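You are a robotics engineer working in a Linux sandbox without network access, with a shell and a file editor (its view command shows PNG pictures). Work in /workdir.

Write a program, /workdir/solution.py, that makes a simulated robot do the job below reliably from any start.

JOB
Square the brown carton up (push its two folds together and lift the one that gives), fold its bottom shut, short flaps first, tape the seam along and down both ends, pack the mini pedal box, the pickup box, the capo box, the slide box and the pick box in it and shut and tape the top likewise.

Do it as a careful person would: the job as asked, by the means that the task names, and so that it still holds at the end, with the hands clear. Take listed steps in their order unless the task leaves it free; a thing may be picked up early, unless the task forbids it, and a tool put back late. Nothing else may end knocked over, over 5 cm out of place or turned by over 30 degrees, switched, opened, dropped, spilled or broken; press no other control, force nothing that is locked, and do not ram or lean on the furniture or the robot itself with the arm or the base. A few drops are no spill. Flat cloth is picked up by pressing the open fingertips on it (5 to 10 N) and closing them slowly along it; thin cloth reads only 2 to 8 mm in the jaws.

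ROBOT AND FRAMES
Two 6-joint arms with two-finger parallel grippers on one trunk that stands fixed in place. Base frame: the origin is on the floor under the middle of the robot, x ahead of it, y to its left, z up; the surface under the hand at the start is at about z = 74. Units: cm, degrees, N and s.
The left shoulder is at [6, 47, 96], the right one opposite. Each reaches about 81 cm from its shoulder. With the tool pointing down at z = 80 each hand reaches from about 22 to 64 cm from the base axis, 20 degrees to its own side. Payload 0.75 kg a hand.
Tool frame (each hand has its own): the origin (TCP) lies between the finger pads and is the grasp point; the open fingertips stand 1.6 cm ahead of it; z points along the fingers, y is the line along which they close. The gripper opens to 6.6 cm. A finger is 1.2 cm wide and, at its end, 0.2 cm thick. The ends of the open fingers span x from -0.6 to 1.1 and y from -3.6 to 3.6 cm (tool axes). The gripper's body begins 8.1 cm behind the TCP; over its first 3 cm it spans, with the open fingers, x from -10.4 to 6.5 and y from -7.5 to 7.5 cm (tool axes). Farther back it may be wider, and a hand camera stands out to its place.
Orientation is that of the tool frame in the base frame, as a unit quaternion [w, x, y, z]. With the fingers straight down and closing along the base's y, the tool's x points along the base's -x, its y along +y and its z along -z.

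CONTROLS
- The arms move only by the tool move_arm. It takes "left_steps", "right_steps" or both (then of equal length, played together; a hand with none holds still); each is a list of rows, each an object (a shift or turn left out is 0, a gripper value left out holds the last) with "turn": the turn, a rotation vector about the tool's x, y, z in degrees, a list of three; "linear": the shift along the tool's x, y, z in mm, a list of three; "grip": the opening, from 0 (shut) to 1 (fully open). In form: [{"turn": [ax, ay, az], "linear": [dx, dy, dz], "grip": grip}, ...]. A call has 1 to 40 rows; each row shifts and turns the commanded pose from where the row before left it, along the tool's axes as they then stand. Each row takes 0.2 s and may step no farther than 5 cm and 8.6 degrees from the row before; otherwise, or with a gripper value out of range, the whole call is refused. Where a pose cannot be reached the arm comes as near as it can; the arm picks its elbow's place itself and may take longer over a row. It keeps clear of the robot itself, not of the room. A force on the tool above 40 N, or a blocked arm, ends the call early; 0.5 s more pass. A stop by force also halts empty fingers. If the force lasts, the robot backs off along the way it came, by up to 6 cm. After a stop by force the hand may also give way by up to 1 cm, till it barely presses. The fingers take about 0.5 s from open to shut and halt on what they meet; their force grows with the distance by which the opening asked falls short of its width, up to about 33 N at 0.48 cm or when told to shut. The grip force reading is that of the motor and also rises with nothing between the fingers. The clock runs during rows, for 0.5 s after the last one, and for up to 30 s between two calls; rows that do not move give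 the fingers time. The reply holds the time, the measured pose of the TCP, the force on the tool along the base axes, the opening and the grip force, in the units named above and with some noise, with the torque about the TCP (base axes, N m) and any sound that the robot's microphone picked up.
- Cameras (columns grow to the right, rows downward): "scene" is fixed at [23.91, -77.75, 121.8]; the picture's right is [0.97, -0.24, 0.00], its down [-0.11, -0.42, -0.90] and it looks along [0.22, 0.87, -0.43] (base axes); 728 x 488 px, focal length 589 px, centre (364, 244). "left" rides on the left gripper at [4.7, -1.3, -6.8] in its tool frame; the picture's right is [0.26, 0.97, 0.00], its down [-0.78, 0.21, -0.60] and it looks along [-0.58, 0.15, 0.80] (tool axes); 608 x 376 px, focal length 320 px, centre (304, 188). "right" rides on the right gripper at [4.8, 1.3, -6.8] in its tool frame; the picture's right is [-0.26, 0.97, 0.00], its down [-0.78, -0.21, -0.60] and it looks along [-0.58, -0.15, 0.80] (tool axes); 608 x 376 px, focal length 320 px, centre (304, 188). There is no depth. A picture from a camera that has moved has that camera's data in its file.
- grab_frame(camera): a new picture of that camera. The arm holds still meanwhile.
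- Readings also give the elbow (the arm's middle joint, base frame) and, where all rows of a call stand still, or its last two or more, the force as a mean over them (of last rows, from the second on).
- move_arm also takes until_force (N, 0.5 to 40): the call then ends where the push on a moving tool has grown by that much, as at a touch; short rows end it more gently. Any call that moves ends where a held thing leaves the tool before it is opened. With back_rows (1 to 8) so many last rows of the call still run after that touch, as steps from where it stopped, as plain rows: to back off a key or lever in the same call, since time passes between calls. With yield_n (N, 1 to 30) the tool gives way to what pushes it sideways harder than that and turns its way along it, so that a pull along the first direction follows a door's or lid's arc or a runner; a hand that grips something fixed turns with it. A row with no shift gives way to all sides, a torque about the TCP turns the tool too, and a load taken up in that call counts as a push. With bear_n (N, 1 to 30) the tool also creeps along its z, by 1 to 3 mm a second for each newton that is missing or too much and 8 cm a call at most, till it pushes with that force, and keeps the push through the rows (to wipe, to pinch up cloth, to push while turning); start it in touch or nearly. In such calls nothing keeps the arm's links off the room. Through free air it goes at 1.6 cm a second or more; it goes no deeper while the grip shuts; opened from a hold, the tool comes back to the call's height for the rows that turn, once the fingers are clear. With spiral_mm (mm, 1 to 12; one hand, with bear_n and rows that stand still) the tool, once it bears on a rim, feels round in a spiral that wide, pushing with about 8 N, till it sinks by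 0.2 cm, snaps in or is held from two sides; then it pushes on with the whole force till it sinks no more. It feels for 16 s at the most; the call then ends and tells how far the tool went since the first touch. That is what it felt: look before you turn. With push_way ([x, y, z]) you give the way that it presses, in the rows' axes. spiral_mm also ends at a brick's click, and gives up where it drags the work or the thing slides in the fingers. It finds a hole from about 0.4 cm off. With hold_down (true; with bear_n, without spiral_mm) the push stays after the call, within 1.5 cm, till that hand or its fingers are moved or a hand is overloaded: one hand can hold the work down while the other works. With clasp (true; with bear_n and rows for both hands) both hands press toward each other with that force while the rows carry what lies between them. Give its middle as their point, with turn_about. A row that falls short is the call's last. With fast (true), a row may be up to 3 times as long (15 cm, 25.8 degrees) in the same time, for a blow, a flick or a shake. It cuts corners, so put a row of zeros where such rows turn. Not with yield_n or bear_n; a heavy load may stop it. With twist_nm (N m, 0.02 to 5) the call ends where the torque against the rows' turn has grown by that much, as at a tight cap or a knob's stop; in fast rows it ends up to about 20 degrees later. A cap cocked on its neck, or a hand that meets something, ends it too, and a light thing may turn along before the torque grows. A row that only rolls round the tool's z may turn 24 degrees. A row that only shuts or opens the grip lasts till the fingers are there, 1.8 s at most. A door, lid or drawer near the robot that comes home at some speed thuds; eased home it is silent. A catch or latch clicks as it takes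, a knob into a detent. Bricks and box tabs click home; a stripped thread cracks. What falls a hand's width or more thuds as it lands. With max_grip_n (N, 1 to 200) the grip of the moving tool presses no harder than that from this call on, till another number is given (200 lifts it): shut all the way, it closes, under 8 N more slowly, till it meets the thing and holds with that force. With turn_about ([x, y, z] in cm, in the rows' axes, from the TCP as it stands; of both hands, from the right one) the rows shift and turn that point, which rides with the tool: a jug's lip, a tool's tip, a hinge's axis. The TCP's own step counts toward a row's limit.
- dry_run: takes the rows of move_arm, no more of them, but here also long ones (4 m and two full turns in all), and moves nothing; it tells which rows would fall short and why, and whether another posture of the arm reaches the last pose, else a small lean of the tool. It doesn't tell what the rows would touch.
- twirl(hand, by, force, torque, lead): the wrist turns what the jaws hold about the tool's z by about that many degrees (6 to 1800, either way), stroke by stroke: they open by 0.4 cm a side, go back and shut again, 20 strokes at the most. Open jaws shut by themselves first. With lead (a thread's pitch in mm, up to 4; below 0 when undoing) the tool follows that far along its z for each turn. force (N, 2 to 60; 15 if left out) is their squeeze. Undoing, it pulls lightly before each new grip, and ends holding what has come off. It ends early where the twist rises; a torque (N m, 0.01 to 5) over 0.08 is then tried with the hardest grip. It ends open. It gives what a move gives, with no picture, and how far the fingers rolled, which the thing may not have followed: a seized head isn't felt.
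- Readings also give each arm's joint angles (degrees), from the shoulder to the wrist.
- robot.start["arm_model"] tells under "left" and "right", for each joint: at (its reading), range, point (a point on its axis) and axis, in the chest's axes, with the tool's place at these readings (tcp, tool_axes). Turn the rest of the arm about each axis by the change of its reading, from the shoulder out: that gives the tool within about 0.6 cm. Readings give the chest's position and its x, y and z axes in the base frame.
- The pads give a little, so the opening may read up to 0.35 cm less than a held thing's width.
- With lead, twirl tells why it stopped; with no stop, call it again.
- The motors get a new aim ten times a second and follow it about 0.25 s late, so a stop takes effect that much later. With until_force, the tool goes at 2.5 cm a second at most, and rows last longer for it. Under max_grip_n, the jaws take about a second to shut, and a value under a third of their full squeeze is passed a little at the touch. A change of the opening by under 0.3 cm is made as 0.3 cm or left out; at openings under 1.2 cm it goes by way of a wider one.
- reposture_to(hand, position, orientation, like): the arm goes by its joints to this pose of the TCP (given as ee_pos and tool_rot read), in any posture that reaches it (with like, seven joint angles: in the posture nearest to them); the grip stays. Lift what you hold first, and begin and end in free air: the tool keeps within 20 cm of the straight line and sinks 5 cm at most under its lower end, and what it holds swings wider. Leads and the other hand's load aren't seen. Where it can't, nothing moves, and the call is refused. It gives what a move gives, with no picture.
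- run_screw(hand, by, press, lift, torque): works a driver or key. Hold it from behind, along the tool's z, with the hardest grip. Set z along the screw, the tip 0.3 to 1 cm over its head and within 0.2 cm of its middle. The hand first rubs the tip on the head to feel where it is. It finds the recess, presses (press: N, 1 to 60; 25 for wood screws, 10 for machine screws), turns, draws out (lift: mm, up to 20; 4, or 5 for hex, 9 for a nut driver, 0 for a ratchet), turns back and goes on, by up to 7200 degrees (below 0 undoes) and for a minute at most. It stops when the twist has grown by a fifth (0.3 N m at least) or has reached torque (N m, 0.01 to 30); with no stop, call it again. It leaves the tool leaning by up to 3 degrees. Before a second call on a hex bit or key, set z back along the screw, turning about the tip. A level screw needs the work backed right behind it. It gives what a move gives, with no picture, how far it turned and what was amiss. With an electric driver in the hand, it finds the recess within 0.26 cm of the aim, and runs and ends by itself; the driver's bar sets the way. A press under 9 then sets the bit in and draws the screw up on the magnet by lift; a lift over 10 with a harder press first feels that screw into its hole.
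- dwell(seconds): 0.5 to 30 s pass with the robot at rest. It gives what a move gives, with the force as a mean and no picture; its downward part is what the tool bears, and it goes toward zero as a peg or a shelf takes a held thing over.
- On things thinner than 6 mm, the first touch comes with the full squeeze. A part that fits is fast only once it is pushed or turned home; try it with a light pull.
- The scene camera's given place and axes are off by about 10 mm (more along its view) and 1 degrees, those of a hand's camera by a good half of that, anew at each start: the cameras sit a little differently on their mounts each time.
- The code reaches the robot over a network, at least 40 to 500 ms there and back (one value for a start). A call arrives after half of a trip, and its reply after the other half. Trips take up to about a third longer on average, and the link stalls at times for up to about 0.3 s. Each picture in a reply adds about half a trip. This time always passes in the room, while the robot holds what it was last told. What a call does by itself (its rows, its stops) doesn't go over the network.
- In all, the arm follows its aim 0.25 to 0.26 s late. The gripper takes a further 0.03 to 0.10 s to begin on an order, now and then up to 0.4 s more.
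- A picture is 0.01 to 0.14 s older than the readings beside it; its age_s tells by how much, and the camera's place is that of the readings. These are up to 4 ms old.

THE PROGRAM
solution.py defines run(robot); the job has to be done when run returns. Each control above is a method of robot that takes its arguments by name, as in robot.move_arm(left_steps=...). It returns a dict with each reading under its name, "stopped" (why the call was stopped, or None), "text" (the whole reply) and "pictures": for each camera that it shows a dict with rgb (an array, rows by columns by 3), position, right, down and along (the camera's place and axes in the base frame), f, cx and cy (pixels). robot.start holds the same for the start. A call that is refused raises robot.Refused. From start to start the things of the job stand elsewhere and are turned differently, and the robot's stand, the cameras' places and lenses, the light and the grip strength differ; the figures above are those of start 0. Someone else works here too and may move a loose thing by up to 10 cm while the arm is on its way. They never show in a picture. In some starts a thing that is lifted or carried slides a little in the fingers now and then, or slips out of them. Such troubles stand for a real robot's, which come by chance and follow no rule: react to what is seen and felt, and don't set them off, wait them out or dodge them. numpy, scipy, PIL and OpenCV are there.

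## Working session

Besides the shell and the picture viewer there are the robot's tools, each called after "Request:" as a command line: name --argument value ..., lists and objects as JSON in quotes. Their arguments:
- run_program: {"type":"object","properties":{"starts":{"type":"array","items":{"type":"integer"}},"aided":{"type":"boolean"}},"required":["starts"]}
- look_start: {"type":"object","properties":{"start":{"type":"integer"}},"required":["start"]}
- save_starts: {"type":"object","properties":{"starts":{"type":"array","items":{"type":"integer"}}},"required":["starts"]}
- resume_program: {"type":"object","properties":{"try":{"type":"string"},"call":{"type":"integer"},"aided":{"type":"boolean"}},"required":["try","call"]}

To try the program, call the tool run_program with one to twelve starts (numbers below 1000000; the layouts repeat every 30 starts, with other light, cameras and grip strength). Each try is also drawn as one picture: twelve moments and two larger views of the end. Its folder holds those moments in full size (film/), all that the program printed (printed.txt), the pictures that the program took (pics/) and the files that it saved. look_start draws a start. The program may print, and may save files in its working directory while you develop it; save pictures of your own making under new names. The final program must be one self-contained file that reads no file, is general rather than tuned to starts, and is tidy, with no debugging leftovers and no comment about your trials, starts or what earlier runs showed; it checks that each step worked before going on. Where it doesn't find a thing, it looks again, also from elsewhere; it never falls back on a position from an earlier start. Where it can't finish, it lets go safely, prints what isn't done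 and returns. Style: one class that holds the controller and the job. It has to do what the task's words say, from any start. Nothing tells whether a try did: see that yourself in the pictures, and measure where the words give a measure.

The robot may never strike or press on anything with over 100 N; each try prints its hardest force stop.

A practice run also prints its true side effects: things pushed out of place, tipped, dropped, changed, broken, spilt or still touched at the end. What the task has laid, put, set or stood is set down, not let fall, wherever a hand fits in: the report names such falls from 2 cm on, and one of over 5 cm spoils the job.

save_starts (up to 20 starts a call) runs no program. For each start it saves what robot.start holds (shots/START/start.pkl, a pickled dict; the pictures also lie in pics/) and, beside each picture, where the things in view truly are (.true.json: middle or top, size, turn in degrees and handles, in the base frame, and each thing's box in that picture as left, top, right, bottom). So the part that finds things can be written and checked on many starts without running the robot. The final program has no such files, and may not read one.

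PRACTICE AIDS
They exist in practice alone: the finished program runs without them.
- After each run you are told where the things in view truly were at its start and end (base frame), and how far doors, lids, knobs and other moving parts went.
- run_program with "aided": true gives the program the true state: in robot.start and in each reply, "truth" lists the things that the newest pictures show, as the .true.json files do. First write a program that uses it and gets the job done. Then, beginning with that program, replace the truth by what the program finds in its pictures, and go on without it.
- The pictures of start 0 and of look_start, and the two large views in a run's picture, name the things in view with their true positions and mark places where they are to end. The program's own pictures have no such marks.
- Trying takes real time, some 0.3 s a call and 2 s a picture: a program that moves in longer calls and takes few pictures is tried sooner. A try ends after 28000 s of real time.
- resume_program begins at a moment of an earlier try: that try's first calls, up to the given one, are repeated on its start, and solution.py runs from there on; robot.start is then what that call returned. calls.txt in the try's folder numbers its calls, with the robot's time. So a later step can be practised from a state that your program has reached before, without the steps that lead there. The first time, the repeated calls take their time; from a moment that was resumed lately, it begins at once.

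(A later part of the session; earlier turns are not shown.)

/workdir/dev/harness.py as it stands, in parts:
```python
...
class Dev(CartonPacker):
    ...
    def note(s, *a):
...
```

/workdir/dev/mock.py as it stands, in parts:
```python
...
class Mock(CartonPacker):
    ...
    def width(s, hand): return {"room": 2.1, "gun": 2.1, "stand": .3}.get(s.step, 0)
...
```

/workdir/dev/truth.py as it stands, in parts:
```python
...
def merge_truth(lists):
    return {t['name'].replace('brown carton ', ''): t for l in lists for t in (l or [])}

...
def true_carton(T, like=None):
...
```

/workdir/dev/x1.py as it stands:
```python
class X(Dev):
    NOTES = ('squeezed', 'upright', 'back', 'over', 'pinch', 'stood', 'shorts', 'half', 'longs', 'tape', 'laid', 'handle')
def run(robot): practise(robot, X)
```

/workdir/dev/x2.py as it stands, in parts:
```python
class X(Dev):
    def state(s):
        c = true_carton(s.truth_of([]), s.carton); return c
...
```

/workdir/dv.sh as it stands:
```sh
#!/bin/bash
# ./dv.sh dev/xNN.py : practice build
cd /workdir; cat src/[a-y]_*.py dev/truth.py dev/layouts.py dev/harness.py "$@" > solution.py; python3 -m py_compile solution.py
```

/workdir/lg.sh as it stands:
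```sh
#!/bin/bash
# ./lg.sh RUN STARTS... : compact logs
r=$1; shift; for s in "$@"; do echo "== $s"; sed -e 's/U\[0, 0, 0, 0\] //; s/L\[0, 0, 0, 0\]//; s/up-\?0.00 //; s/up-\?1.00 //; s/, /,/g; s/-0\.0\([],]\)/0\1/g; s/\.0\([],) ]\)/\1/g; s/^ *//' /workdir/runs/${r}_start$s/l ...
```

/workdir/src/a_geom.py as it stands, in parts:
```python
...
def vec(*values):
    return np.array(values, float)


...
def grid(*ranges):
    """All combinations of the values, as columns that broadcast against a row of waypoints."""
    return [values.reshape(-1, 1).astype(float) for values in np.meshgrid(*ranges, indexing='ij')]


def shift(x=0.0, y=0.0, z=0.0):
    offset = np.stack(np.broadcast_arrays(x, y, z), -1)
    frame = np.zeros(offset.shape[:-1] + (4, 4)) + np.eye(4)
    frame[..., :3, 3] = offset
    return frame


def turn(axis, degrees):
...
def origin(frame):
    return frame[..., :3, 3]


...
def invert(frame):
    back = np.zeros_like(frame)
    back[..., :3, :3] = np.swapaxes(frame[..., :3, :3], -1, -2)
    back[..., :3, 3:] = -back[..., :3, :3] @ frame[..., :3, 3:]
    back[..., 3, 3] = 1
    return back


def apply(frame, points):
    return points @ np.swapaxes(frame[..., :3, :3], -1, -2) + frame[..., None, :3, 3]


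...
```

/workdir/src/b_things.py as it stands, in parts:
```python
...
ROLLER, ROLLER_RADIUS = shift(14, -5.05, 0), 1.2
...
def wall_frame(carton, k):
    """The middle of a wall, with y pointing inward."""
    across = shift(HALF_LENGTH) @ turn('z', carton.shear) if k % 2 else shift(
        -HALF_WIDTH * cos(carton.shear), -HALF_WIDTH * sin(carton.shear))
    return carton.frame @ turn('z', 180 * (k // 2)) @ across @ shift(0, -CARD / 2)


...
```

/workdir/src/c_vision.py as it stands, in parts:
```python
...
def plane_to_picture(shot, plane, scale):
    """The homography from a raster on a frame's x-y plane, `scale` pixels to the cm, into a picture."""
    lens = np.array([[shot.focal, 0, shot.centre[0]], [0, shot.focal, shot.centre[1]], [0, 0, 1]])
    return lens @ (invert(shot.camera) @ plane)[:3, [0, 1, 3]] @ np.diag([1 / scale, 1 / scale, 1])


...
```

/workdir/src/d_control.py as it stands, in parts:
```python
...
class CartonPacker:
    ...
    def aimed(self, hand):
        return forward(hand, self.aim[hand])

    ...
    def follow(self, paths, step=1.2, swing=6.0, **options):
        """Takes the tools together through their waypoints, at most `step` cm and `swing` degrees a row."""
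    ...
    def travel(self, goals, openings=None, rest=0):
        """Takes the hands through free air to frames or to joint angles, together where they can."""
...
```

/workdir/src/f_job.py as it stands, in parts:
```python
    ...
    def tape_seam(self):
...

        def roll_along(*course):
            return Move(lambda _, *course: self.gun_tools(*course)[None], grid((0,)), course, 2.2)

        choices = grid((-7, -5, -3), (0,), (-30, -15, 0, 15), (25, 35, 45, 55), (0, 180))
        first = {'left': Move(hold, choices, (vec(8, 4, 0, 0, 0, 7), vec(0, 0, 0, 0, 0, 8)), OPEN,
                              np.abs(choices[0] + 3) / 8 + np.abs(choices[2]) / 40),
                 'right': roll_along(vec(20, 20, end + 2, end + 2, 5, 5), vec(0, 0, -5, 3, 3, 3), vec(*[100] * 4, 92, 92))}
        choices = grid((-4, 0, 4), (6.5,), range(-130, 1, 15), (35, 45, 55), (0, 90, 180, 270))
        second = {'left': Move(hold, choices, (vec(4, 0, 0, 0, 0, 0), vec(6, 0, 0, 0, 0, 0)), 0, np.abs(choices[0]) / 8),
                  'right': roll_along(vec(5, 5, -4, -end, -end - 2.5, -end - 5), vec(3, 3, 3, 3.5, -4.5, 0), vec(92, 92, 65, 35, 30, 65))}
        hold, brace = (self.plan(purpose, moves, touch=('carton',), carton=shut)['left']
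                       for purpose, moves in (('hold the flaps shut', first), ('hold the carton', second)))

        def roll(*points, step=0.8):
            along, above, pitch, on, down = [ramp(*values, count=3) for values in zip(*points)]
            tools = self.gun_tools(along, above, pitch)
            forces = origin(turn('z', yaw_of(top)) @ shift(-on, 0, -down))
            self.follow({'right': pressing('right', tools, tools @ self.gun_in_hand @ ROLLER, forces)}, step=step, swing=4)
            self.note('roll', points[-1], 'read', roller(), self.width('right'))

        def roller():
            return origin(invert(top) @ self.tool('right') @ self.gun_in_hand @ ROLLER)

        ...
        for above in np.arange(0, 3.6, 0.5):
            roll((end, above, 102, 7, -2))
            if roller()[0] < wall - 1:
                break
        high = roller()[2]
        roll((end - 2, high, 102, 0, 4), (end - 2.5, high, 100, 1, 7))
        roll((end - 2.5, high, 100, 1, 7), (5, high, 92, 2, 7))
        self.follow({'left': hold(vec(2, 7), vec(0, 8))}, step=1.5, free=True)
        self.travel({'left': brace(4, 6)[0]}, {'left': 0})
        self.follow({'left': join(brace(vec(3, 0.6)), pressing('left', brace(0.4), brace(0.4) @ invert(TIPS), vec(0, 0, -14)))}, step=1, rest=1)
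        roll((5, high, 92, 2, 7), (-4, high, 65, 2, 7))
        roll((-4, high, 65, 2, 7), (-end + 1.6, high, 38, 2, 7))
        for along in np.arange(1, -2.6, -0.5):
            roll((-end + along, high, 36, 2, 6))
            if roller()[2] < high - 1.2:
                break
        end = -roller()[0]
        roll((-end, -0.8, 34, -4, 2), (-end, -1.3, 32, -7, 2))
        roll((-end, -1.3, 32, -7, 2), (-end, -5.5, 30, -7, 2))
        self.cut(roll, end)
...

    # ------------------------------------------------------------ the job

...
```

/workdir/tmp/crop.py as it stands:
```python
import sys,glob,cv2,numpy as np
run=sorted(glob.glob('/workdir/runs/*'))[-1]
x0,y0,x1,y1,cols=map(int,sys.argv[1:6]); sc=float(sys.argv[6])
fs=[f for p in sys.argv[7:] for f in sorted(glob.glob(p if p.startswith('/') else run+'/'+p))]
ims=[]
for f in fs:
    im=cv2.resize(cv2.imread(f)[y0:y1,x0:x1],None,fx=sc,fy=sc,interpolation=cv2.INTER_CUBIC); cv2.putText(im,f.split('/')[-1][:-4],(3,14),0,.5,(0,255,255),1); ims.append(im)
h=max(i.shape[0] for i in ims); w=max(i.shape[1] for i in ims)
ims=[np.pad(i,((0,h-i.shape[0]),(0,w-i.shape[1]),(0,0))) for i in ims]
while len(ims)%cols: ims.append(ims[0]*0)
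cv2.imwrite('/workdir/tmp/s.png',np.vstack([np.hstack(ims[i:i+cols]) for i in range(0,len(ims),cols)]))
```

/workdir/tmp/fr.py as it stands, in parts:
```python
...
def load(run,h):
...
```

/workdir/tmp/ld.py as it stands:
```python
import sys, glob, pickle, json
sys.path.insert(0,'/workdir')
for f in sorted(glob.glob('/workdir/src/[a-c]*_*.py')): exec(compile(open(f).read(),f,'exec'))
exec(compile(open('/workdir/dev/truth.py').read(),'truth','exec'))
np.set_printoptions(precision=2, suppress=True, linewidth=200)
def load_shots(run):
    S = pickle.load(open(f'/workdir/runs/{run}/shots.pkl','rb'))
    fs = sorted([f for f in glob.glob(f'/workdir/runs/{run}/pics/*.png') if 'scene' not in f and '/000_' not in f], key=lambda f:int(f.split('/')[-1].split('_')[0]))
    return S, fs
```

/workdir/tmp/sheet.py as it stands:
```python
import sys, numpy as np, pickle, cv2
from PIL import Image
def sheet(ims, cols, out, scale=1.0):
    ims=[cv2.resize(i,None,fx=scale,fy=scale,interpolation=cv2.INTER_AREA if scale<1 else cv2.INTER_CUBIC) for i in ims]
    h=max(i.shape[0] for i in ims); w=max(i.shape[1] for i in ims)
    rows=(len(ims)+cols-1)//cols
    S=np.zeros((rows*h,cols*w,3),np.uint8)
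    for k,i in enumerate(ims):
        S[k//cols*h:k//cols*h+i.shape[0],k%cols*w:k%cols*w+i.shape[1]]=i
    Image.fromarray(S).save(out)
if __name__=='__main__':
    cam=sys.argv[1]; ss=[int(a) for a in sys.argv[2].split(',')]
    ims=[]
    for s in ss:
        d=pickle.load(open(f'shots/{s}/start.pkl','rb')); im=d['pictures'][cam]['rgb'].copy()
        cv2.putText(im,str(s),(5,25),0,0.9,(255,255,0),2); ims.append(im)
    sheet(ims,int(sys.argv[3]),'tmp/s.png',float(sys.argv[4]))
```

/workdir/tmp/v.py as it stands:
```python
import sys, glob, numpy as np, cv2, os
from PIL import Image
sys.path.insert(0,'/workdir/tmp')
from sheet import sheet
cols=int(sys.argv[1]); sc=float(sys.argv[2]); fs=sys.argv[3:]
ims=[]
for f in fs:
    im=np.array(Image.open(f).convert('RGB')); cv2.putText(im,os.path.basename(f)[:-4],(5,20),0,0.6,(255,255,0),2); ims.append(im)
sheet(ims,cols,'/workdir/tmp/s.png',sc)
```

View /workdir/tmp/s.png

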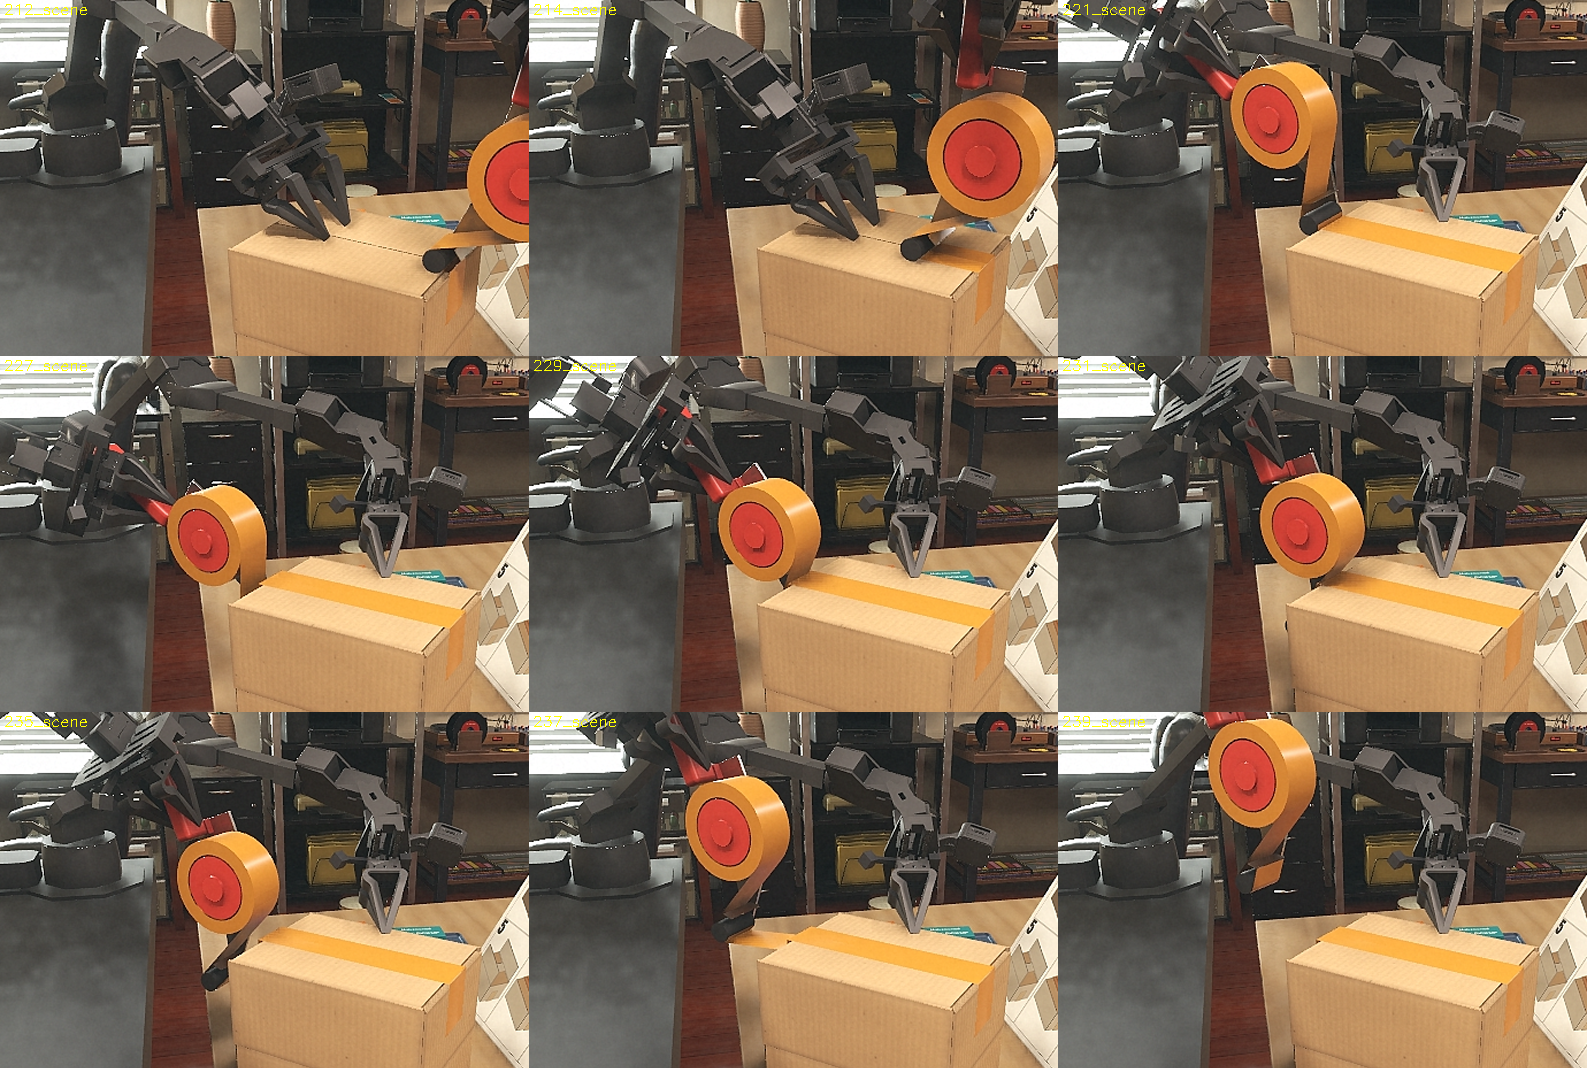

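```bash
cd /workdir; python3 tmp/v.py 2 1 runs/055_start0/pics/{244_scene,250_scene,248_left,249_right}.png
```

```text
(no output)
```

View /workdir/tmp/s.png

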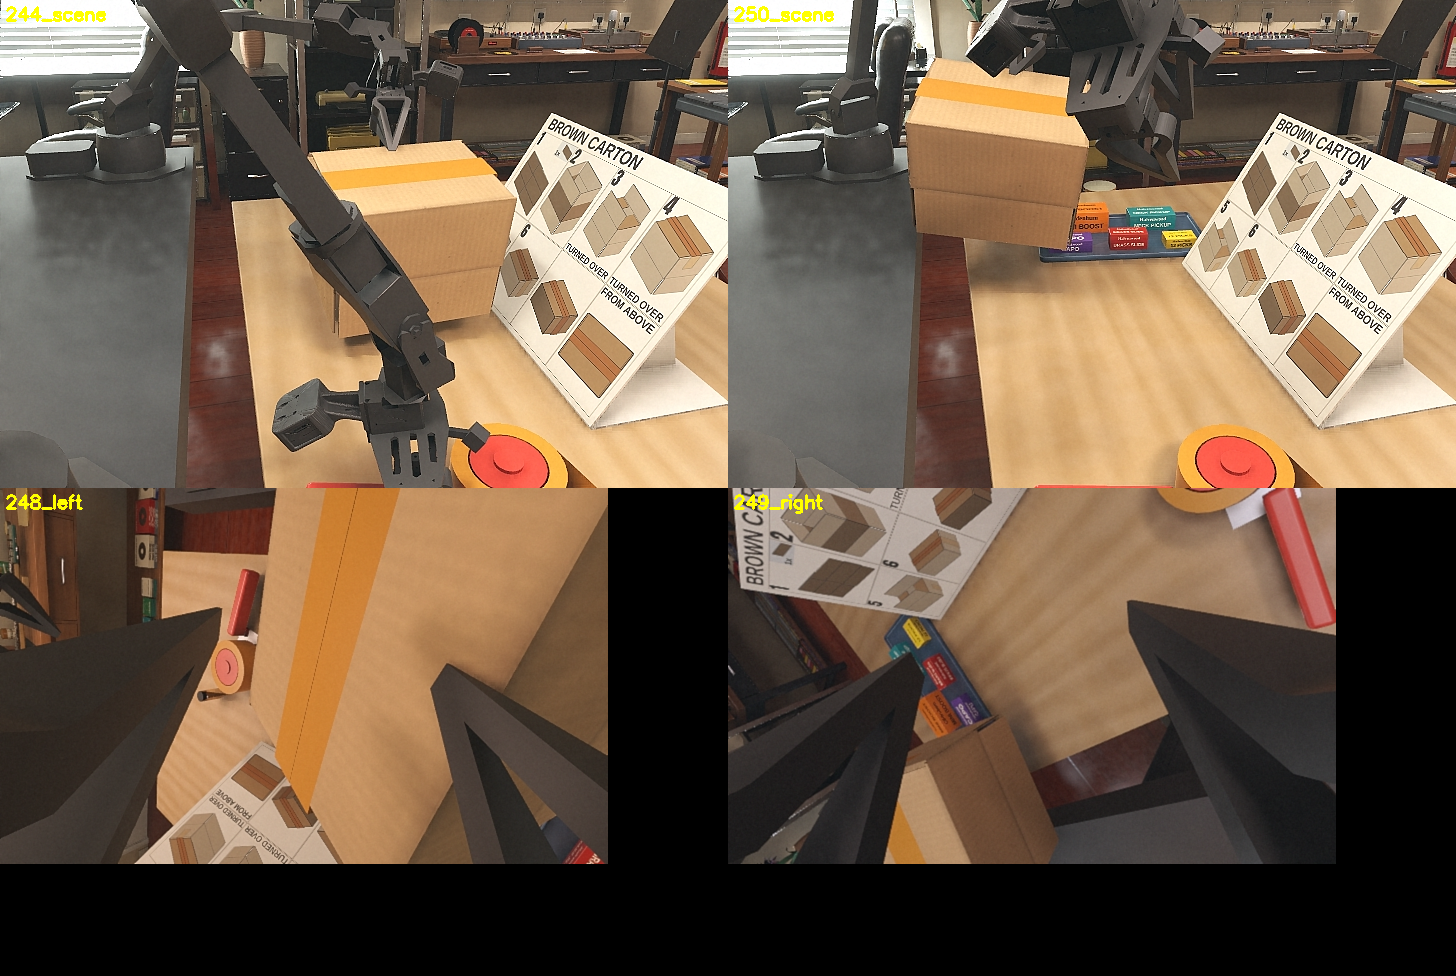

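```bash
cd /workdir; python3 tmp/crop.py 400 130 520 230 3 4 pics/248_left.png /workdir/runs/054_start0/pics/186_left.png; cp tmp/s.png tmp/a.png; python3 tmp/crop.py 350 110 440 180 2 5.3 pics/244_scene.png; python3 -c "
import cv2,numpy as np
a=cv2.imread('/workdir/tmp/a.png')[:,:960];b=cv2.imread('/workdir/tmp/s.png')[:,:477];b=np.pad(b,((0,a.shape[0]-b.shape[0]),(0,0),(0,0)));cv2.imwrite('/workdir/tmp/s.png',np.hstack([a,b]))"; SKIP=xxx ./lg.sh 055 0 | grep -o '^[0-9]* \| e \[[^]]*\]' | paste - - | tr '\n' ';'
```

```text
161 	 e [0.6,-1,5.8];163 	 e [0.6,-1,5.8];165 	 e [0.6,-1,5.8];167 	 e [0.6,-1,5.8];169 	 e [0.6,-1,5.8];171 	 e [0.6,-0.9,5.8];173 	 e [0.6,-0.9,5.8];175 	 e [0.7,-0.9,5.8];177 	 e [0.7,-0.9,5.8];179 	 e [0.7,-0.9,5.8];184 	 e [0.4,-1,5];186 	 e [0.4,-1,5];188 	 e [0.4,-1,5];190 	 e [0.4,-0.9,5];192 	 e [0.4,-0.9,5];194 	 e [0.4,-0.9,5];196 	 e [0.4,-0.9,5];198 	 e [0.4,-0.9,5];200 	 e [0.4,-0.9,5];202 	 e [0.4,-0.9,5];204 	 e [0.4,-0.9,5];209 	 e [0,0.2,-0.6];
```

View /workdir/tmp/s.png

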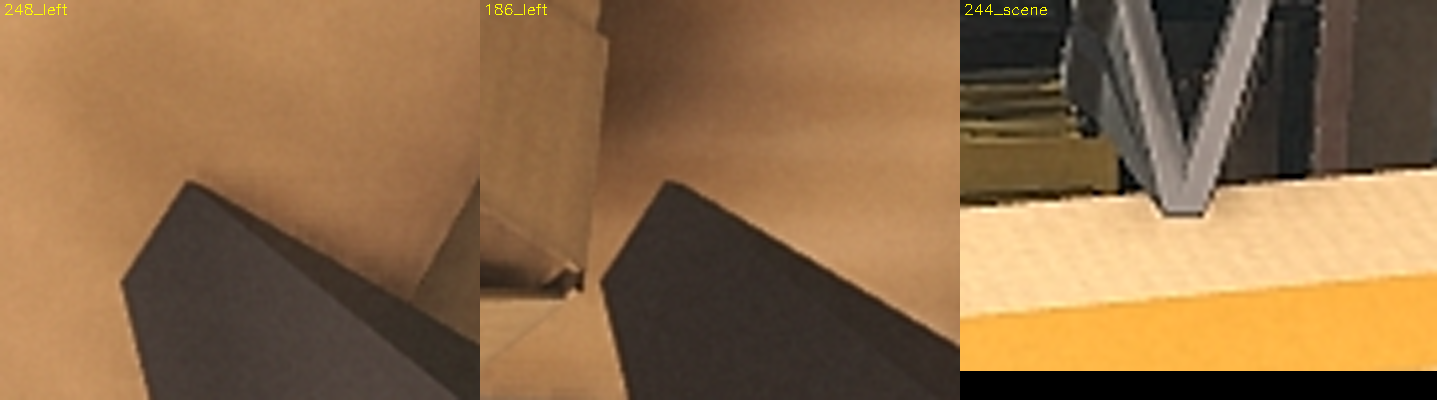

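```bash
cd /workdir; python3 - <<'EOF'
import pickle
st,m,e=pickle.load(open('runs/055_start0/moves.pkl','rb'))
for n,name,k,o in m:
    if n in (160,180,181,182,183,203,205,206,207,210): print(n,name,[(a,len(b) if hasattr(b,'__len__') else b) for a,b in k.items()], o['left_ee_pos'],o['left_grip_width'],o['left_finger_force'],o['left_wrist_force'], [l for l in o['text'].split('\n') if not l.startswith(('left_','right_','chest','time'))])
EOF
python3 tmp/v.py 3 0.7 runs/055_start0/film/*.png >/dev/null; ls runs/055_start0/film
```

```text
160 move_arm [('left_steps', 11)] [37.82, -11.98, 94.71] 4.49 0.0 [5.4, -13.3, 30.2] ["left joints allow a turn about the tool's z of: [210.0, -130.0]"]
180 move_arm [('left_steps', 15)] [33.55, -8.41, 106.65] 4.49 0.1 [5.3, -13.0, 0.3] ["left joints allow a turn about the tool's z of: [210.0, -140.0]"]
181 move_arm [('left_steps', 10)] [46.96, -3.43, 101.48] 0.0 25.4 [-10.5, 8.4, -0.7] ["left joints allow a turn about the tool's z of: [190.0, -160.0]"]
182 move_arm [('left_steps', 17)] [46.03, -8.48, 93.46] 0.0 26.9 [8.6, -9.0, 22.7] ["left joints allow a turn about the tool's z of: [180.0, -160.0]"]
183 move_arm [('right_steps', 25)] [46.04, -8.47, 93.45] 0.0 27.1 [6.9, -5.5, 23.1] ["right joints allow a turn about the tool's z of: [160.0, -180.0]", 'heard: rip, rip, rip']
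203 move_arm [('right_steps', 10)] [46.1, -8.38, 93.46] 0.0 27.7 [0.2, 0.5, 20.9] ["right joints allow a turn about the tool's z of: [150.0, -190.0]", 'heard: snap']
205 move_arm [('left_steps', 8)] [46.9, -3.56, 100.27] 0.0 27.7 [17.3, -14.0, -1.2] ["left joints allow a turn about the tool's z of: [180.0, -160.0]"]
206 dwell [('seconds', 0.5)] [46.83, -3.5, 100.22] 0.0 27.6 [16.8, -14.5, -2.1] []
207 move_arm [('right_steps', 22)] [46.94, -3.32, 100.29] 0.0 27.1 [14.2, -10.8, -1.5] ["right joints allow a turn about the tool's z of: [330.0, -10.0]"]
210 move_arm [('right_steps', 3)] [46.86, -3.3, 100.5] 0.0 27.7 [10.2, -8.0, -2.1] ["right joints allow a turn about the tool's z of: [330.0, -20.0]"]
00_314s.png
01_350s.png
02_361s.png
03_363s.png
04_366s.png
05_372s.png
06_394s.png
07_401s.png
08_407s.png
09_411s.png
10_431s.png
11_438s.png
```

```bash
cd /workdir; python3 - <<'EOF'
p='/workdir/src/f_job.py'; s=open(p).read()
s=s.replace("choices = grid((-4, 0, 4), (6.5,), range(-130, 1, 15), (35, 45, 55), (0, 90, 180, 270))","choices = grid((-4, 0, 4), (6,), range(-135, -29, 15), (35, 45, 55), (0, 180))")
s=s.replace("(vec(4, 0, 0, 0, 0, 0), vec(6, 0, 0, 0, 0, 0)), 0, np.abs(choices[0]) / 8)","(vec(4, 0, 0, 0, 0, 0), vec(6, 0, 0, 0, 0, 0)), 4, np.abs(choices[0]) / 8)")
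s=s.replace("self.travel({'left': brace(4, 6)[0]}, {'left': 0})","self.travel({'left': brace(4, 6)[0]}, {'left': 4})").replace("vec(0, 0, -14)))}","vec(0, 0, -12)))}")
a=s.index("        roll((-4, high, 65, 2, 7), (-end + 1.6"); b=s.index("    # ------------------------------------------------------------ the job")
new='''        roll((-4, high, 65, 2, 7), (-end + 3, high, 38, 1, 7))
        roll((-end + 3, high, 38, 1, 7), (-end + 1.2, high - 0.2, 36, 0, 7), (-end + 0.2, 0.6, 34, -3, 5), (-end - 0.3, -0.5, 33, -3, 3))
        roll((-end + 0.2, -1.5, 32, -7, 2))
        end = -roller()[0]
        roll((-end, -1.5, 32, -10, 2), (-end, -3.5, 31, -10, 2))
        roll((-end, -3.5, 31, -10, 2), (-end, -5.5, 30, -10, 2))
        self.cut(roll, end)
        self.follow({'left': brace(vec(2, 4), vec(0, 6))}, step=2, free=True)

    def cut(self, roll, end):
        roll((-end, -5.5, 30, -9, 2), (-end, -5.5, 48, -7, 0))
        roll((-end, -5.5, 48, -7, 0), (-end - 0.8, -5.5, 65, -7, 0))
        roll((-end - 0.8, -5.5, 65, -7, 0), (-end - 0.8, -7.5, 65, -7, 0))
        roll((-end - 0.8, -7.5, 65, -7, 0), (-end - 4, -7.5, 65, 0, 0))
        roll((-end - 4, -7.5, 65, 0, 0), (-end - 6, -2, 65, 0, 0))
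        roll((-end - 6, -2, 65, 0, 0), (-end - 6, 6, 65, 0, 0))

'''
s=s[:a]+new+s[b:]
s=s.replace("self.note('roll', points[-1], 'read', roller(), self.width('right'))","self.note('roll', points[-1], 'read', roller(), 'aim', origin(invert(top) @ self.aimed('right') @ self.gun_in_hand @ ROLLER))")
open(p,'w').write(s)
EOF
./dv.sh dev/x1.py
```

```text
(no output)
```

Request:
resume_program --try "054_start0" --call 157 --aided true

```text
start 0: the program ran to its end; ended at 440 s after 58 calls; force stops 0; side effects: none; picture: runs/056_start0/film.png
truly, at the start (base frame, cm): brown carton middle [43.8, -6.6, 74.2], turned -98.0 degrees; mini pedal box middle [48.1, 26.8, 76.6], turned -7.0 degrees; brown carton inside top [39.4, -6.0, 82.3], turned -98.0 degrees; pickup box middle [62.0, 25.0, 76.0], turned -7.0 degrees; capo box middle [44.0, 18.0, 75.6], turned -9.0 degrees; slide box middle [54.7, 16.7, 76.0], turned -9.0 degrees; pick box middle [64.4, 15.5, 75.4], turned -6.0 degrees; brown carton front bottom flap middle [34.8, -5.3, 74.2], turned to 0.0 degrees (shut 90.0, open 0.0); brown carton left bottom flap middle [35.6, -2.4, 74.8], turned to 0.0 degrees (shut 90.0, open 0.0); brown carton back bottom flap middle [32.5, -21.2, 75.1], turned to 0.0 degrees (shut 90.0, open 0.0); brown carton left wall middle [44.2, -3.7, 74.8], turned to 2.0 degrees (shut 90.0, open 0.0); brown carton back wall middle [41.5, -22.5, 75.1], turned to 178.0 degrees (shut 90.0, open 0.0); brown carton right bottom flap middle [32.4, -24.2, 74.5], turned to -0.0 degrees (shut 90.0, open 0.0); brown carton right wall middle [41.1, -25.5, 74.5], turned to 2.0 degrees (shut 90.0, open 0.0); brown carton left top flap middle [52.9, -4.9, 74.8],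 turned to 0.0 degrees (shut 90.0, open 0.0); brown carton front top flap middle [52.9, -8.0, 74.2], turned to 0.0 degrees (shut 90.0, open 0.0)
truly, at the end (base frame, cm): brown carton middle [45.6, -9.0, 87.1], turned 138.0 degrees; mini pedal box middle [48.1, 26.8, 76.6], turned -7.0 degrees; brown carton inside top [40.1, -15.1, 91.6], turned 138.0 degrees; pickup box middle [62.0, 25.0, 76.0], turned -7.0 degrees; capo box middle [44.0, 18.0, 75.6], turned -9.0 degrees; slide box middle [54.7, 16.7, 76.0], turned -9.0 degrees; pick box middle [64.4, 15.5, 75.4], turned -6.0 degrees; brown carton left bottom flap middle [45.4, -19.8, 91.8], turned to 90.4 degrees (shut 90.0, open 0.0); brown carton right bottom flap middle [34.8, -10.3, 91.7], turned to 90.4 degrees (shut 90.0, open 0.0); brown carton back bottom flap middle [37.3, -18.1, 92.2], turned to 90.3 degrees (shut 90.0, open 0.0); brown carton front bottom flap middle [42.9, -12.0, 92.1], turned to 90.3 degrees (shut 90.0, open 0.0); brown carton right wall middle [31.8, -7.6, 87.1], turned to 89.8 degrees (shut 90.0, open 0.0); brown carton left wall middle [48.4, -22.6, 87.1], turned to 89.8 degrees (shut 90.0, open 0.0); brown carton back wall middle [34.6, -21.1, 87.1], turned to 90.2 degrees (shut 90.0, open 0.0); red tape gun middle [44.9, -42.9, 76.9], turned -13.0 degrees; brown carton right top flap middle [31.8, -7.6, 78.4], turned to 0.0 degrees (shut 90.0, open 0.0)
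truly, parts that move: brown carton front bottom flap turns from 90 (shut) to 0 (open) degrees: 0 at the start, 0 to 90.4 on the way, 90.3 at the end; brown carton left bottom flap turns from 90 (shut) to 0 (open) degrees: 0 at the start, 0 to 92.1 on the way, 90.4 at the end; brown carton back bottom flap turns from 90 (shut) to 0 (open) degrees: 0 at the start, 0 to 90.4 on the way, 90.3 at the end; brown carton left wall turns from 90 (shut) to 0 (open) degrees: 2 at the start, 2 to 89.9 on the way, 89.8 at the end; brown carton back wall turns from 90 (shut) to 0 (open) degrees: 178 at the start, 90.1 to 178 on the way, 90.2 at the end; brown carton right bottom flap turns from 90 (shut) to 0 (open) degrees: -0 at the start, -0 to 92.1 on the way, 90.4 at the end; brown carton right wall turns from 90 (shut) to 0 (open) degrees: 2 at the start, 2 to 89.9 on the way, 89.8 at the end; brown carton left top flap turns from 90 (shut) to 0 (open) degrees: 0 at the start, 0 to 0.3 on the way, 0.3 at the end
resumed /workdir/runs/054_start0/ck_tape.pkl
down:206@423 end 439
```

```bash
cd /workdir; SKIP=xxx ./lg.sh 056 0 | sed -e 's/ e \[[^]]*\] \[[^]]*\]//; s/sh90.*L\[[^]]*\]//; s/F \[[^]]*\]/F/' | tail -16; python3 tmp/v.py 2 1 runs/056_start0/pics/24[89]_{left,right}.png 2>&1 | tail -1;  ls runs/056_start0/pics | grep png | tail -14 | tr '\n' ' '
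```

```text
175 roll [ 10.1   2.  100.    1.    7. ] read [9.9 0.  1.3] aim [ 9.9 -0.7  0.4] roller [10.  -0.   1.3] e101 phi56 F [16,2,9] (41,-14,87.1,-42)  rip
177 roll [ 5.  2. 92.  2.  7.] read [ 4.5 -0.1  1.3] aim [ 4.3 -0.8  0.3] roller [ 4.5 -0.3  1.3] e93 phi56 F [12,5,9] (41,-14,87.1,-42)  rip,rip
182 roll [-4.  2. 65.  2.  7.] read [-4.3 -0.1  1.5] aim [-5.  -0.7  0.3] roller [-4.1 -0.2  1.2] e65 phi56 F [-2,-10,0] (41,-14,87.1,-42)  rip,rip,rip
184 roll [-9.6  2.  38.   1.   7. ] read [-9.9  0.1  1.2] aim [-10.3  -0.5   0.3] roller [-9.6 -0.3  0.9] e38 phi55 F [1,-15,-2] (41,-14,87.1,-42)  rip,rip
186 roll [-12.9  -0.5  33.   -3.    3. ] read [-11.9   0.3   0.4] aim [-12.3  -0.3  -1.1] roller [-11.5  -0.2   0.4] e31 phi54 F [1,-15,1] (41,-14,87.1,-42)  rip
188 roll [-12.4  -1.5  32.   -7.    2. ] read [-10.4   0.4   0. ] aim [-10.8  -0.3  -1.6] roller [-10.1  -0.1   0. ] e29 phi55 F [-2,3,10] (41,-14,87.1,-42)  rip
190 roll [-10.4  -3.5  31.  -10.    2. ] read [-7.4  0.6 -0.3] aim [-8.1 -0.6 -3.5] roller [-7.   0.  -0.1] e25 phi54 F [-1,4,15] (41,-14,87.1,-42)  rip
192 roll [-10.4  -5.5  30.  -10.    2. ] read [-7.2  0.8 -2. ] aim [-8.1 -0.6 -5.5] roller [-6.8  0.9 -1.4] e23 phi53 F [0,3,14] (40.3,-14.8,87.1,-42)  rip
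194 roll [-10.4  -5.5  48.   -7.    0. ] read [-7.1  1.2 -1.6] aim [-8.3 -0.3 -5.1] roller [-6.5  1.1 -0.7] e42 phi52 F [-2,14,14] (40.3,-14.8,87.1,-42)  rip
196 roll [-11.2  -5.5  65.   -7.    0. ] read [-7.2  1.9 -0.8] aim [-8.8 -0.2 -5.3] roller [-6.4  1.4  0. ] e58 phi51 F [-2,10,23] (40.3,-14.8,87.1,-42) 
198 roll [-11.2  -7.5  65.   -7.    0. ] read [-7.1  1.1 -5.2] aim [-8.8 -0.3 -7.4] roller [-6.3 -5.6 -1.3] e57 phi28 F [1,7,15] (39.1,-16.1,86.8,-42) 
200 roll [-14.4  -7.5  65.    0.    0. ] read [-12.1   0.9  -5.9] aim [-14.4  -0.   -7.5] roller [-11.7  -8.9  -0.5] e57 phi18 F [2,-14,3] (39.1,-16.1,86.8,-42)  snap
202 roll [-16.4  -2.   65.    0.    0. ] read [-16.7   0.2  -2.2] aim [-16.4  -0.   -2. ] roller [-16.8  -3.7  -2.6] e65 phi43 F [-1,-16,-10] (39.2,-16.1,86.9,-42) 
204 roll [-16.4   6.   65.    0.    0. ] read [-16.7   0.    5.8] aim [-16.4   0.    6. ] roller [-16.8  -3.8   5.4] e65 phi43 F [-2,-18,-14] (39.2,-16.1,86.9,-42) 
209 laid roller [ 36.6 -14.2 -16. ] e9 phi17 F [2,1,4] (40.1,-15.1,87.1,-42) 
carton (40.1,-15.1,87.1,-42) 
221_scene.png 223_scene.png 225_scene.png 227_scene.png 229_scene.png 231_scene.png 233_scene.png 235_scene.png 237_scene.png 239_scene.png 244_scene.png 248_left.png 249_right.png 250_scene.png 
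```

```bash
cd /workdir; python3 - <<'EOF'
p='/workdir/src/f_job.py'; s=open(p).read()
a=s.index("        roll((-end + 3, high, 38, 1, 7), (-end + 1.2"); b=s.index("        self.cut(roll, end)")
new='''        roll((-end + 3, high, 38, 1, 7), (-end + 0.5, high - 0.2, 36, 2, 6), (-end - 0.6, 0.6, 34, 1, 3), (-end - 0.8, -1.4, 33, 0, 1))
        roll((-end, -1.4, 32, -10, 1))
        roll((-end, -1.4, 32, -10, 2), (-end, -3.5, 31, -10, 2))
        roll((-end, -3.5, 31, -10, 2), (-end, -5.5, 30, -10, 2))
'''
s=s[:a]+new+s[b:]
open(p,'w').write(s)
EOF
./dv.sh dev/x1.py
```

```text
(no output)
```

Request:
resume_program --try "054_start0" --call 157 --aided true

```text
start 0: the program ran to its end; ended at 441 s after 58 calls; force stops 0; side effects: none; picture: runs/057_start0/film.png
truly, at the start (base frame, cm): brown carton middle [43.8, -6.6, 74.2], turned -98.0 degrees; mini pedal box middle [48.1, 26.8, 76.6], turned -7.0 degrees; brown carton inside top [39.4, -6.0, 82.3], turned -98.0 degrees; pickup box middle [62.0, 25.0, 76.0], turned -7.0 degrees; capo box middle [44.0, 18.0, 75.6], turned -9.0 degrees; slide box middle [54.7, 16.7, 76.0], turned -9.0 degrees; pick box middle [64.4, 15.5, 75.4], turned -6.0 degrees; brown carton front bottom flap middle [34.8, -5.3, 74.2], turned to 0.0 degrees (shut 90.0, open 0.0); brown carton left bottom flap middle [35.6, -2.4, 74.8], turned to 0.0 degrees (shut 90.0, open 0.0); brown carton back bottom flap middle [32.5, -21.2, 75.1], turned to 0.0 degrees (shut 90.0, open 0.0); brown carton left wall middle [44.2, -3.7, 74.8], turned to 2.0 degrees (shut 90.0, open 0.0); brown carton back wall middle [41.5, -22.5, 75.1], turned to 178.0 degrees (shut 90.0, open 0.0); brown carton right bottom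 flap middle [32.4, -24.2, 74.5], turned to -0.0 degrees (shut 90.0, open 0.0); brown carton right wall middle [41.1, -25.5, 74.5], turned to 2.0 degrees (shut 90.0, open 0.0); brown carton left top flap middle [52.9, -4.9, 74.8], turned to 0.0 degrees (shut 90.0, open 0.0); brown carton front top flap middle [52.9, -8.0, 74.2], turned to 0.0 degrees (shut 90.0, open 0.0)
truly, at the end (base frame, cm): brown carton middle [46.6, -8.0, 87.1], turned 138.0 degrees; mini pedal box middle [48.1, 26.8, 76.6], turned -7.0 degrees; brown carton inside top [41.1, -14.0, 91.6], turned 138.0 degrees; pickup box middle [62.0, 25.0, 76.0], turned -7.0 degrees; capo box middle [44.0, 18.0, 75.6], turned -9.0 degrees; slide box middle [54.7, 16.7, 76.0], turned -9.0 degrees; pick box middle [64.4, 15.5, 75.4], turned -6.0 degrees; brown carton right bottom flap middle [35.8, -9.3, 91.8], turned to 90.2 degrees (shut 90.0, open 0.0); brown carton left bottom flap middle [46.4, -18.8, 91.8], turned to 90.1 degrees (shut 90.0, open 0.0); brown carton back bottom flap middle [38.3, -17.1, 92.2], turned to 90.1 degrees (shut 90.0, open 0.0); brown carton front bottom flap middle [43.8, -11.0, 92.2], turned to 90.3 degrees (shut 90.0, open 0.0); brown carton right wall middle [32.7, -6.6, 87.1], turned to 89.9 degrees (shut 90.0, open 0.0); brown carton back wall middle [35.6, -20.1, 87.1], turned to 90.1 degrees (shut 90.0, open 0.0); brown carton left wall middle [49.4, -21.5, 87.1], turned to 89.9 degrees (shut 90.0, open 0.0); red tape gun middle [43.7, -41.6, 76.9], turned -14.0 degrees; brown carton right top flap middle [32.8, -6.5, 78.4], turned to 0.0 degrees (shut 90.0, open 0.0)
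truly, parts that move: brown carton front bottom flap turns from 90 (shut) to 0 (open) degrees: 0 at the start, 0 to 90.4 on the way, 90.3 at the end; brown carton left bottom flap turns from 90 (shut) to 0 (open) degrees: 0 at the start, 0 to 91.3 on the way, 90.1 at the end; brown carton back bottom flap turns from 90 (shut) to 0 (open) degrees: 0 at the start, 0 to 90.4 on the way, 90.1 at the end; brown carton left wall turns from 90 (shut) to 0 (open) degrees: 2 at the start, 2 to 89.9 on the way, 89.9 at the end; brown carton back wall turns from 90 (shut) to 0 (open) degrees: 178 at the start, 90.1 to 178 on the way, 90.1 at the end; brown carton right bottom flap turns from 90 (shut) to 0 (open) degrees: -0 at the start, -0 to 91.4 on the way, 90.2 at the end; brown carton right wall turns from 90 (shut) to 0 (open) degrees: 2 at the start, 2 to 89.9 on the way, 89.9 at the end; brown carton left top flap turns from 90 (shut) to 0 (open) degrees: 0 at the start, 0 to 0.3 on the way, 0.3 at the end
resumed /workdir/runs/054_start0/ck_tape.pkl
down:206@423 end 440
```

```bash
cd /workdir; cat > tl.sh <<'EOF'
#!/bin/bash
SKIP=${SKIP:-xxx} /workdir/lg.sh $1 $2 | sed -e 's/ e \[[^]]*\] \[[^]]*\]//; s/sh90.*L\[[^]]*\]//; s/F \[[^]]*\]/F/; s/  */ /g' | tail -${3:-16}
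EOF
chmod +x tl.sh; ./tl.sh 057 0 14; ls runs/057_start0/pics | grep png | tail -14 | tr '\n' ' '
```

```text
182 roll [-4. 2.1 65. 2. 7. ] read [-4.5 -0.3 1.6] aim [-5. -0.7 0.3] roller [-4.4 -0.6 1.3] e65 phi55 F [-2,-11,-2] (41,-14,87.1,-42) rip,rip,rip,rip
184 roll [-9.6 2.1 38. 1. 7. ] read [-10.1 -0.2 1.4] aim [-10.3 -0.5 0.3] roller [-9.7 -0.5 1. ] e38 phi55 F [1,-16,-2] (41,-14,87.1,-42) rip,rip,rip
186 roll [-13.4 -1.4 33. 0. 1. ] read [-14.1 -0.1 -2. ] aim [-13.4 -0.1 -1.6] roller [-13.7 -0.2 -2.4] e34 phi56 F [0,3,0] (41,-14,87.1,-42) 
188 roll [-12.6 -1.4 32. -10. 1. ] read [-12.5 -0.3 -1.7] aim [-10.2 -0.4 -1.1] roller [-12.2 -0.5 -2.4] e32 phi55 F [-8,24,-2] (41,-14,87.1,-42) rip
190 roll [-12.6 -3.5 31. -10. 2. ] read [-12.3 -0.4 -3.9] aim [-10.2 -0.5 -3.5] roller [-12. -0.3 -4.9] e31 phi56 F [-5,-1,0] (41.1,-14,87.1,-42) rip
192 roll [-12.6 -5.5 30. -10. 2. ] read [-12.3 -0.3 -5.8] aim [-10.2 -0.5 -5.5] roller [-11.9 -0.3 -6.6] e30 phi56 F [-6,7,3] (41.1,-14,87.1,-42) 
194 roll [-12.6 -5.5 48. -7. 0. ] read [-12. -0.2 -5.5] aim [-10.4 -0.2 -5.2] roller [-11.9 -0.1 -6.2] e47 phi56 F [-4,21,-2] (41,-14.1,87.1,-42) 
196 roll [-13.4 -5.5 65. -7. 0. ] read [-13.3 0.1 -5. ] aim [-10.9 -0.2 -5.4] roller [-13.6 0. -5.6] e65 phi55 F [-4,18,3] (41,-14,87.1,-42) 
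198 roll [-13.4 -7.5 65. -7. 0. ] read [-14. 0.9 -5.7] aim [-10.9 -0.2 -7.4] roller [-14.3 0.2 -6.4] e66 phi54 F [-9,14,16] (41.1,-14,87.1,-42) 
200 roll [-16.6 -7.5 65. 0. 0. ] read [-16.9 -0.1 -7.5] aim [-16.6 -0. -7.5] roller [-17. -0.3 -8.1] e65 phi55 F [-1,-15,-8] (41.1,-14,87.1,-42) 
202 roll [-18.6 -2. 65. 0. 0. ] read [-19.1 -0.1 -2.1] aim [-18.6 0. -2. ] roller [-19.3 -0.3 -2.6] e65 phi55 F [0,-16,-10] (41.1,-14,87.1,-42) 
204 roll [-18.6 6. 65. 0. 0. ] read [-19.1 -0.3 5.9] aim [-18.6 -0. 6. ] roller [-19.4 -0.4 5.4] e65 phi56 F [0,-20,-16] (41.1,-14,87.1,-42) snap
209 laid roller [ 35.2 -16.5 -15.4] e0 phi9 F [2,-1,5] (41.1,-14,87.1,-42) 
carton (41.1,-14,87.1,-42) 
221_scene.png 223_scene.png 225_scene.png 227_scene.png 229_scene.png 231_scene.png 233_scene.png 235_scene.png 237_scene.png 239_scene.png 244_scene.png 248_left.png 249_right.png 250_scene.png 
```

```bash
cd /workdir; python3 tmp/crop.py 160 100 440 330 3 1.5 pics/{223,233,235,237,239}_scene.png; cp tmp/s.png tmp/a.png; python3 tmp/v.py 2 1 runs/057_start0/pics/{248_left,249_right}.png; python3 -c "
import cv2,numpy as np
a=cv2.imread('/workdir/tmp/a.png');b=cv2.imread('/workdir/tmp/s.png');b=np.pad(b,((0,0),(0,a.shape[1]-b.shape[1]),(0,0)));cv2.imwrite('/workdir/tmp/s.png',np.vstack([a,b]))"
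```

```text
(no output)
```

View /workdir/tmp/s.png

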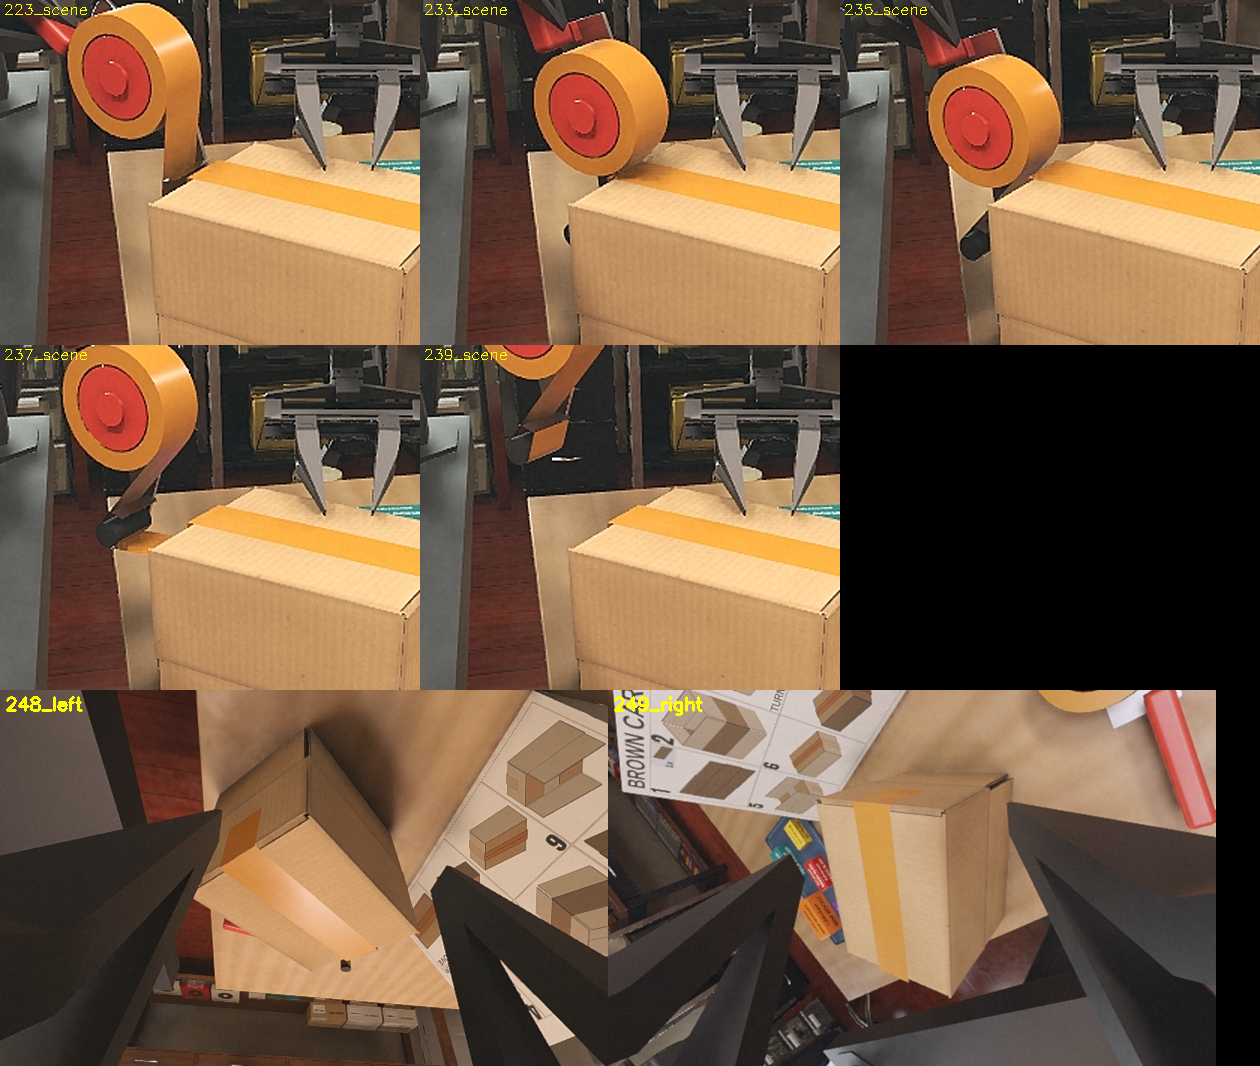

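```bash
cd /workdir; cat > tmp/wall.py <<'EOF'
exec(open('/workdir/tmp/ld.py').read())
run=sys.argv[1]; S,fs=load_shots(run); out=[]
T=merge_truth([s.truth for s in S[-2:]]); c=true_carton(T,S[-1].state['carton'])
for s,f in list(zip(S,fs))[-2:]:
    rgb=cv2.imread(f); k=max((1,3),key=lambda k:-apply(invert(wall_frame(c,k)),origin(s.camera)[None])[0,1])
    P=wall_frame(c,k)@shift(-9,-.18,5.23+1)@turn('x',-90)
    im=cv2.warpPerspective(rgb,plane_to_picture(s,P,30),(18*30,12*30),flags=cv2.INTER_CUBIC|cv2.WARP_INVERSE_MAP)
    for y in range(0,11): cv2.line(im,(0,30+30*y),(100 if y%5 else 160,30+30*y),(0,255,0))
    out.append(im)
cv2.imwrite('/workdir/tmp/s.png',np.hstack(out))
EOF
python3 tmp/wall.py 057_start0
```

```text
(no output)
```

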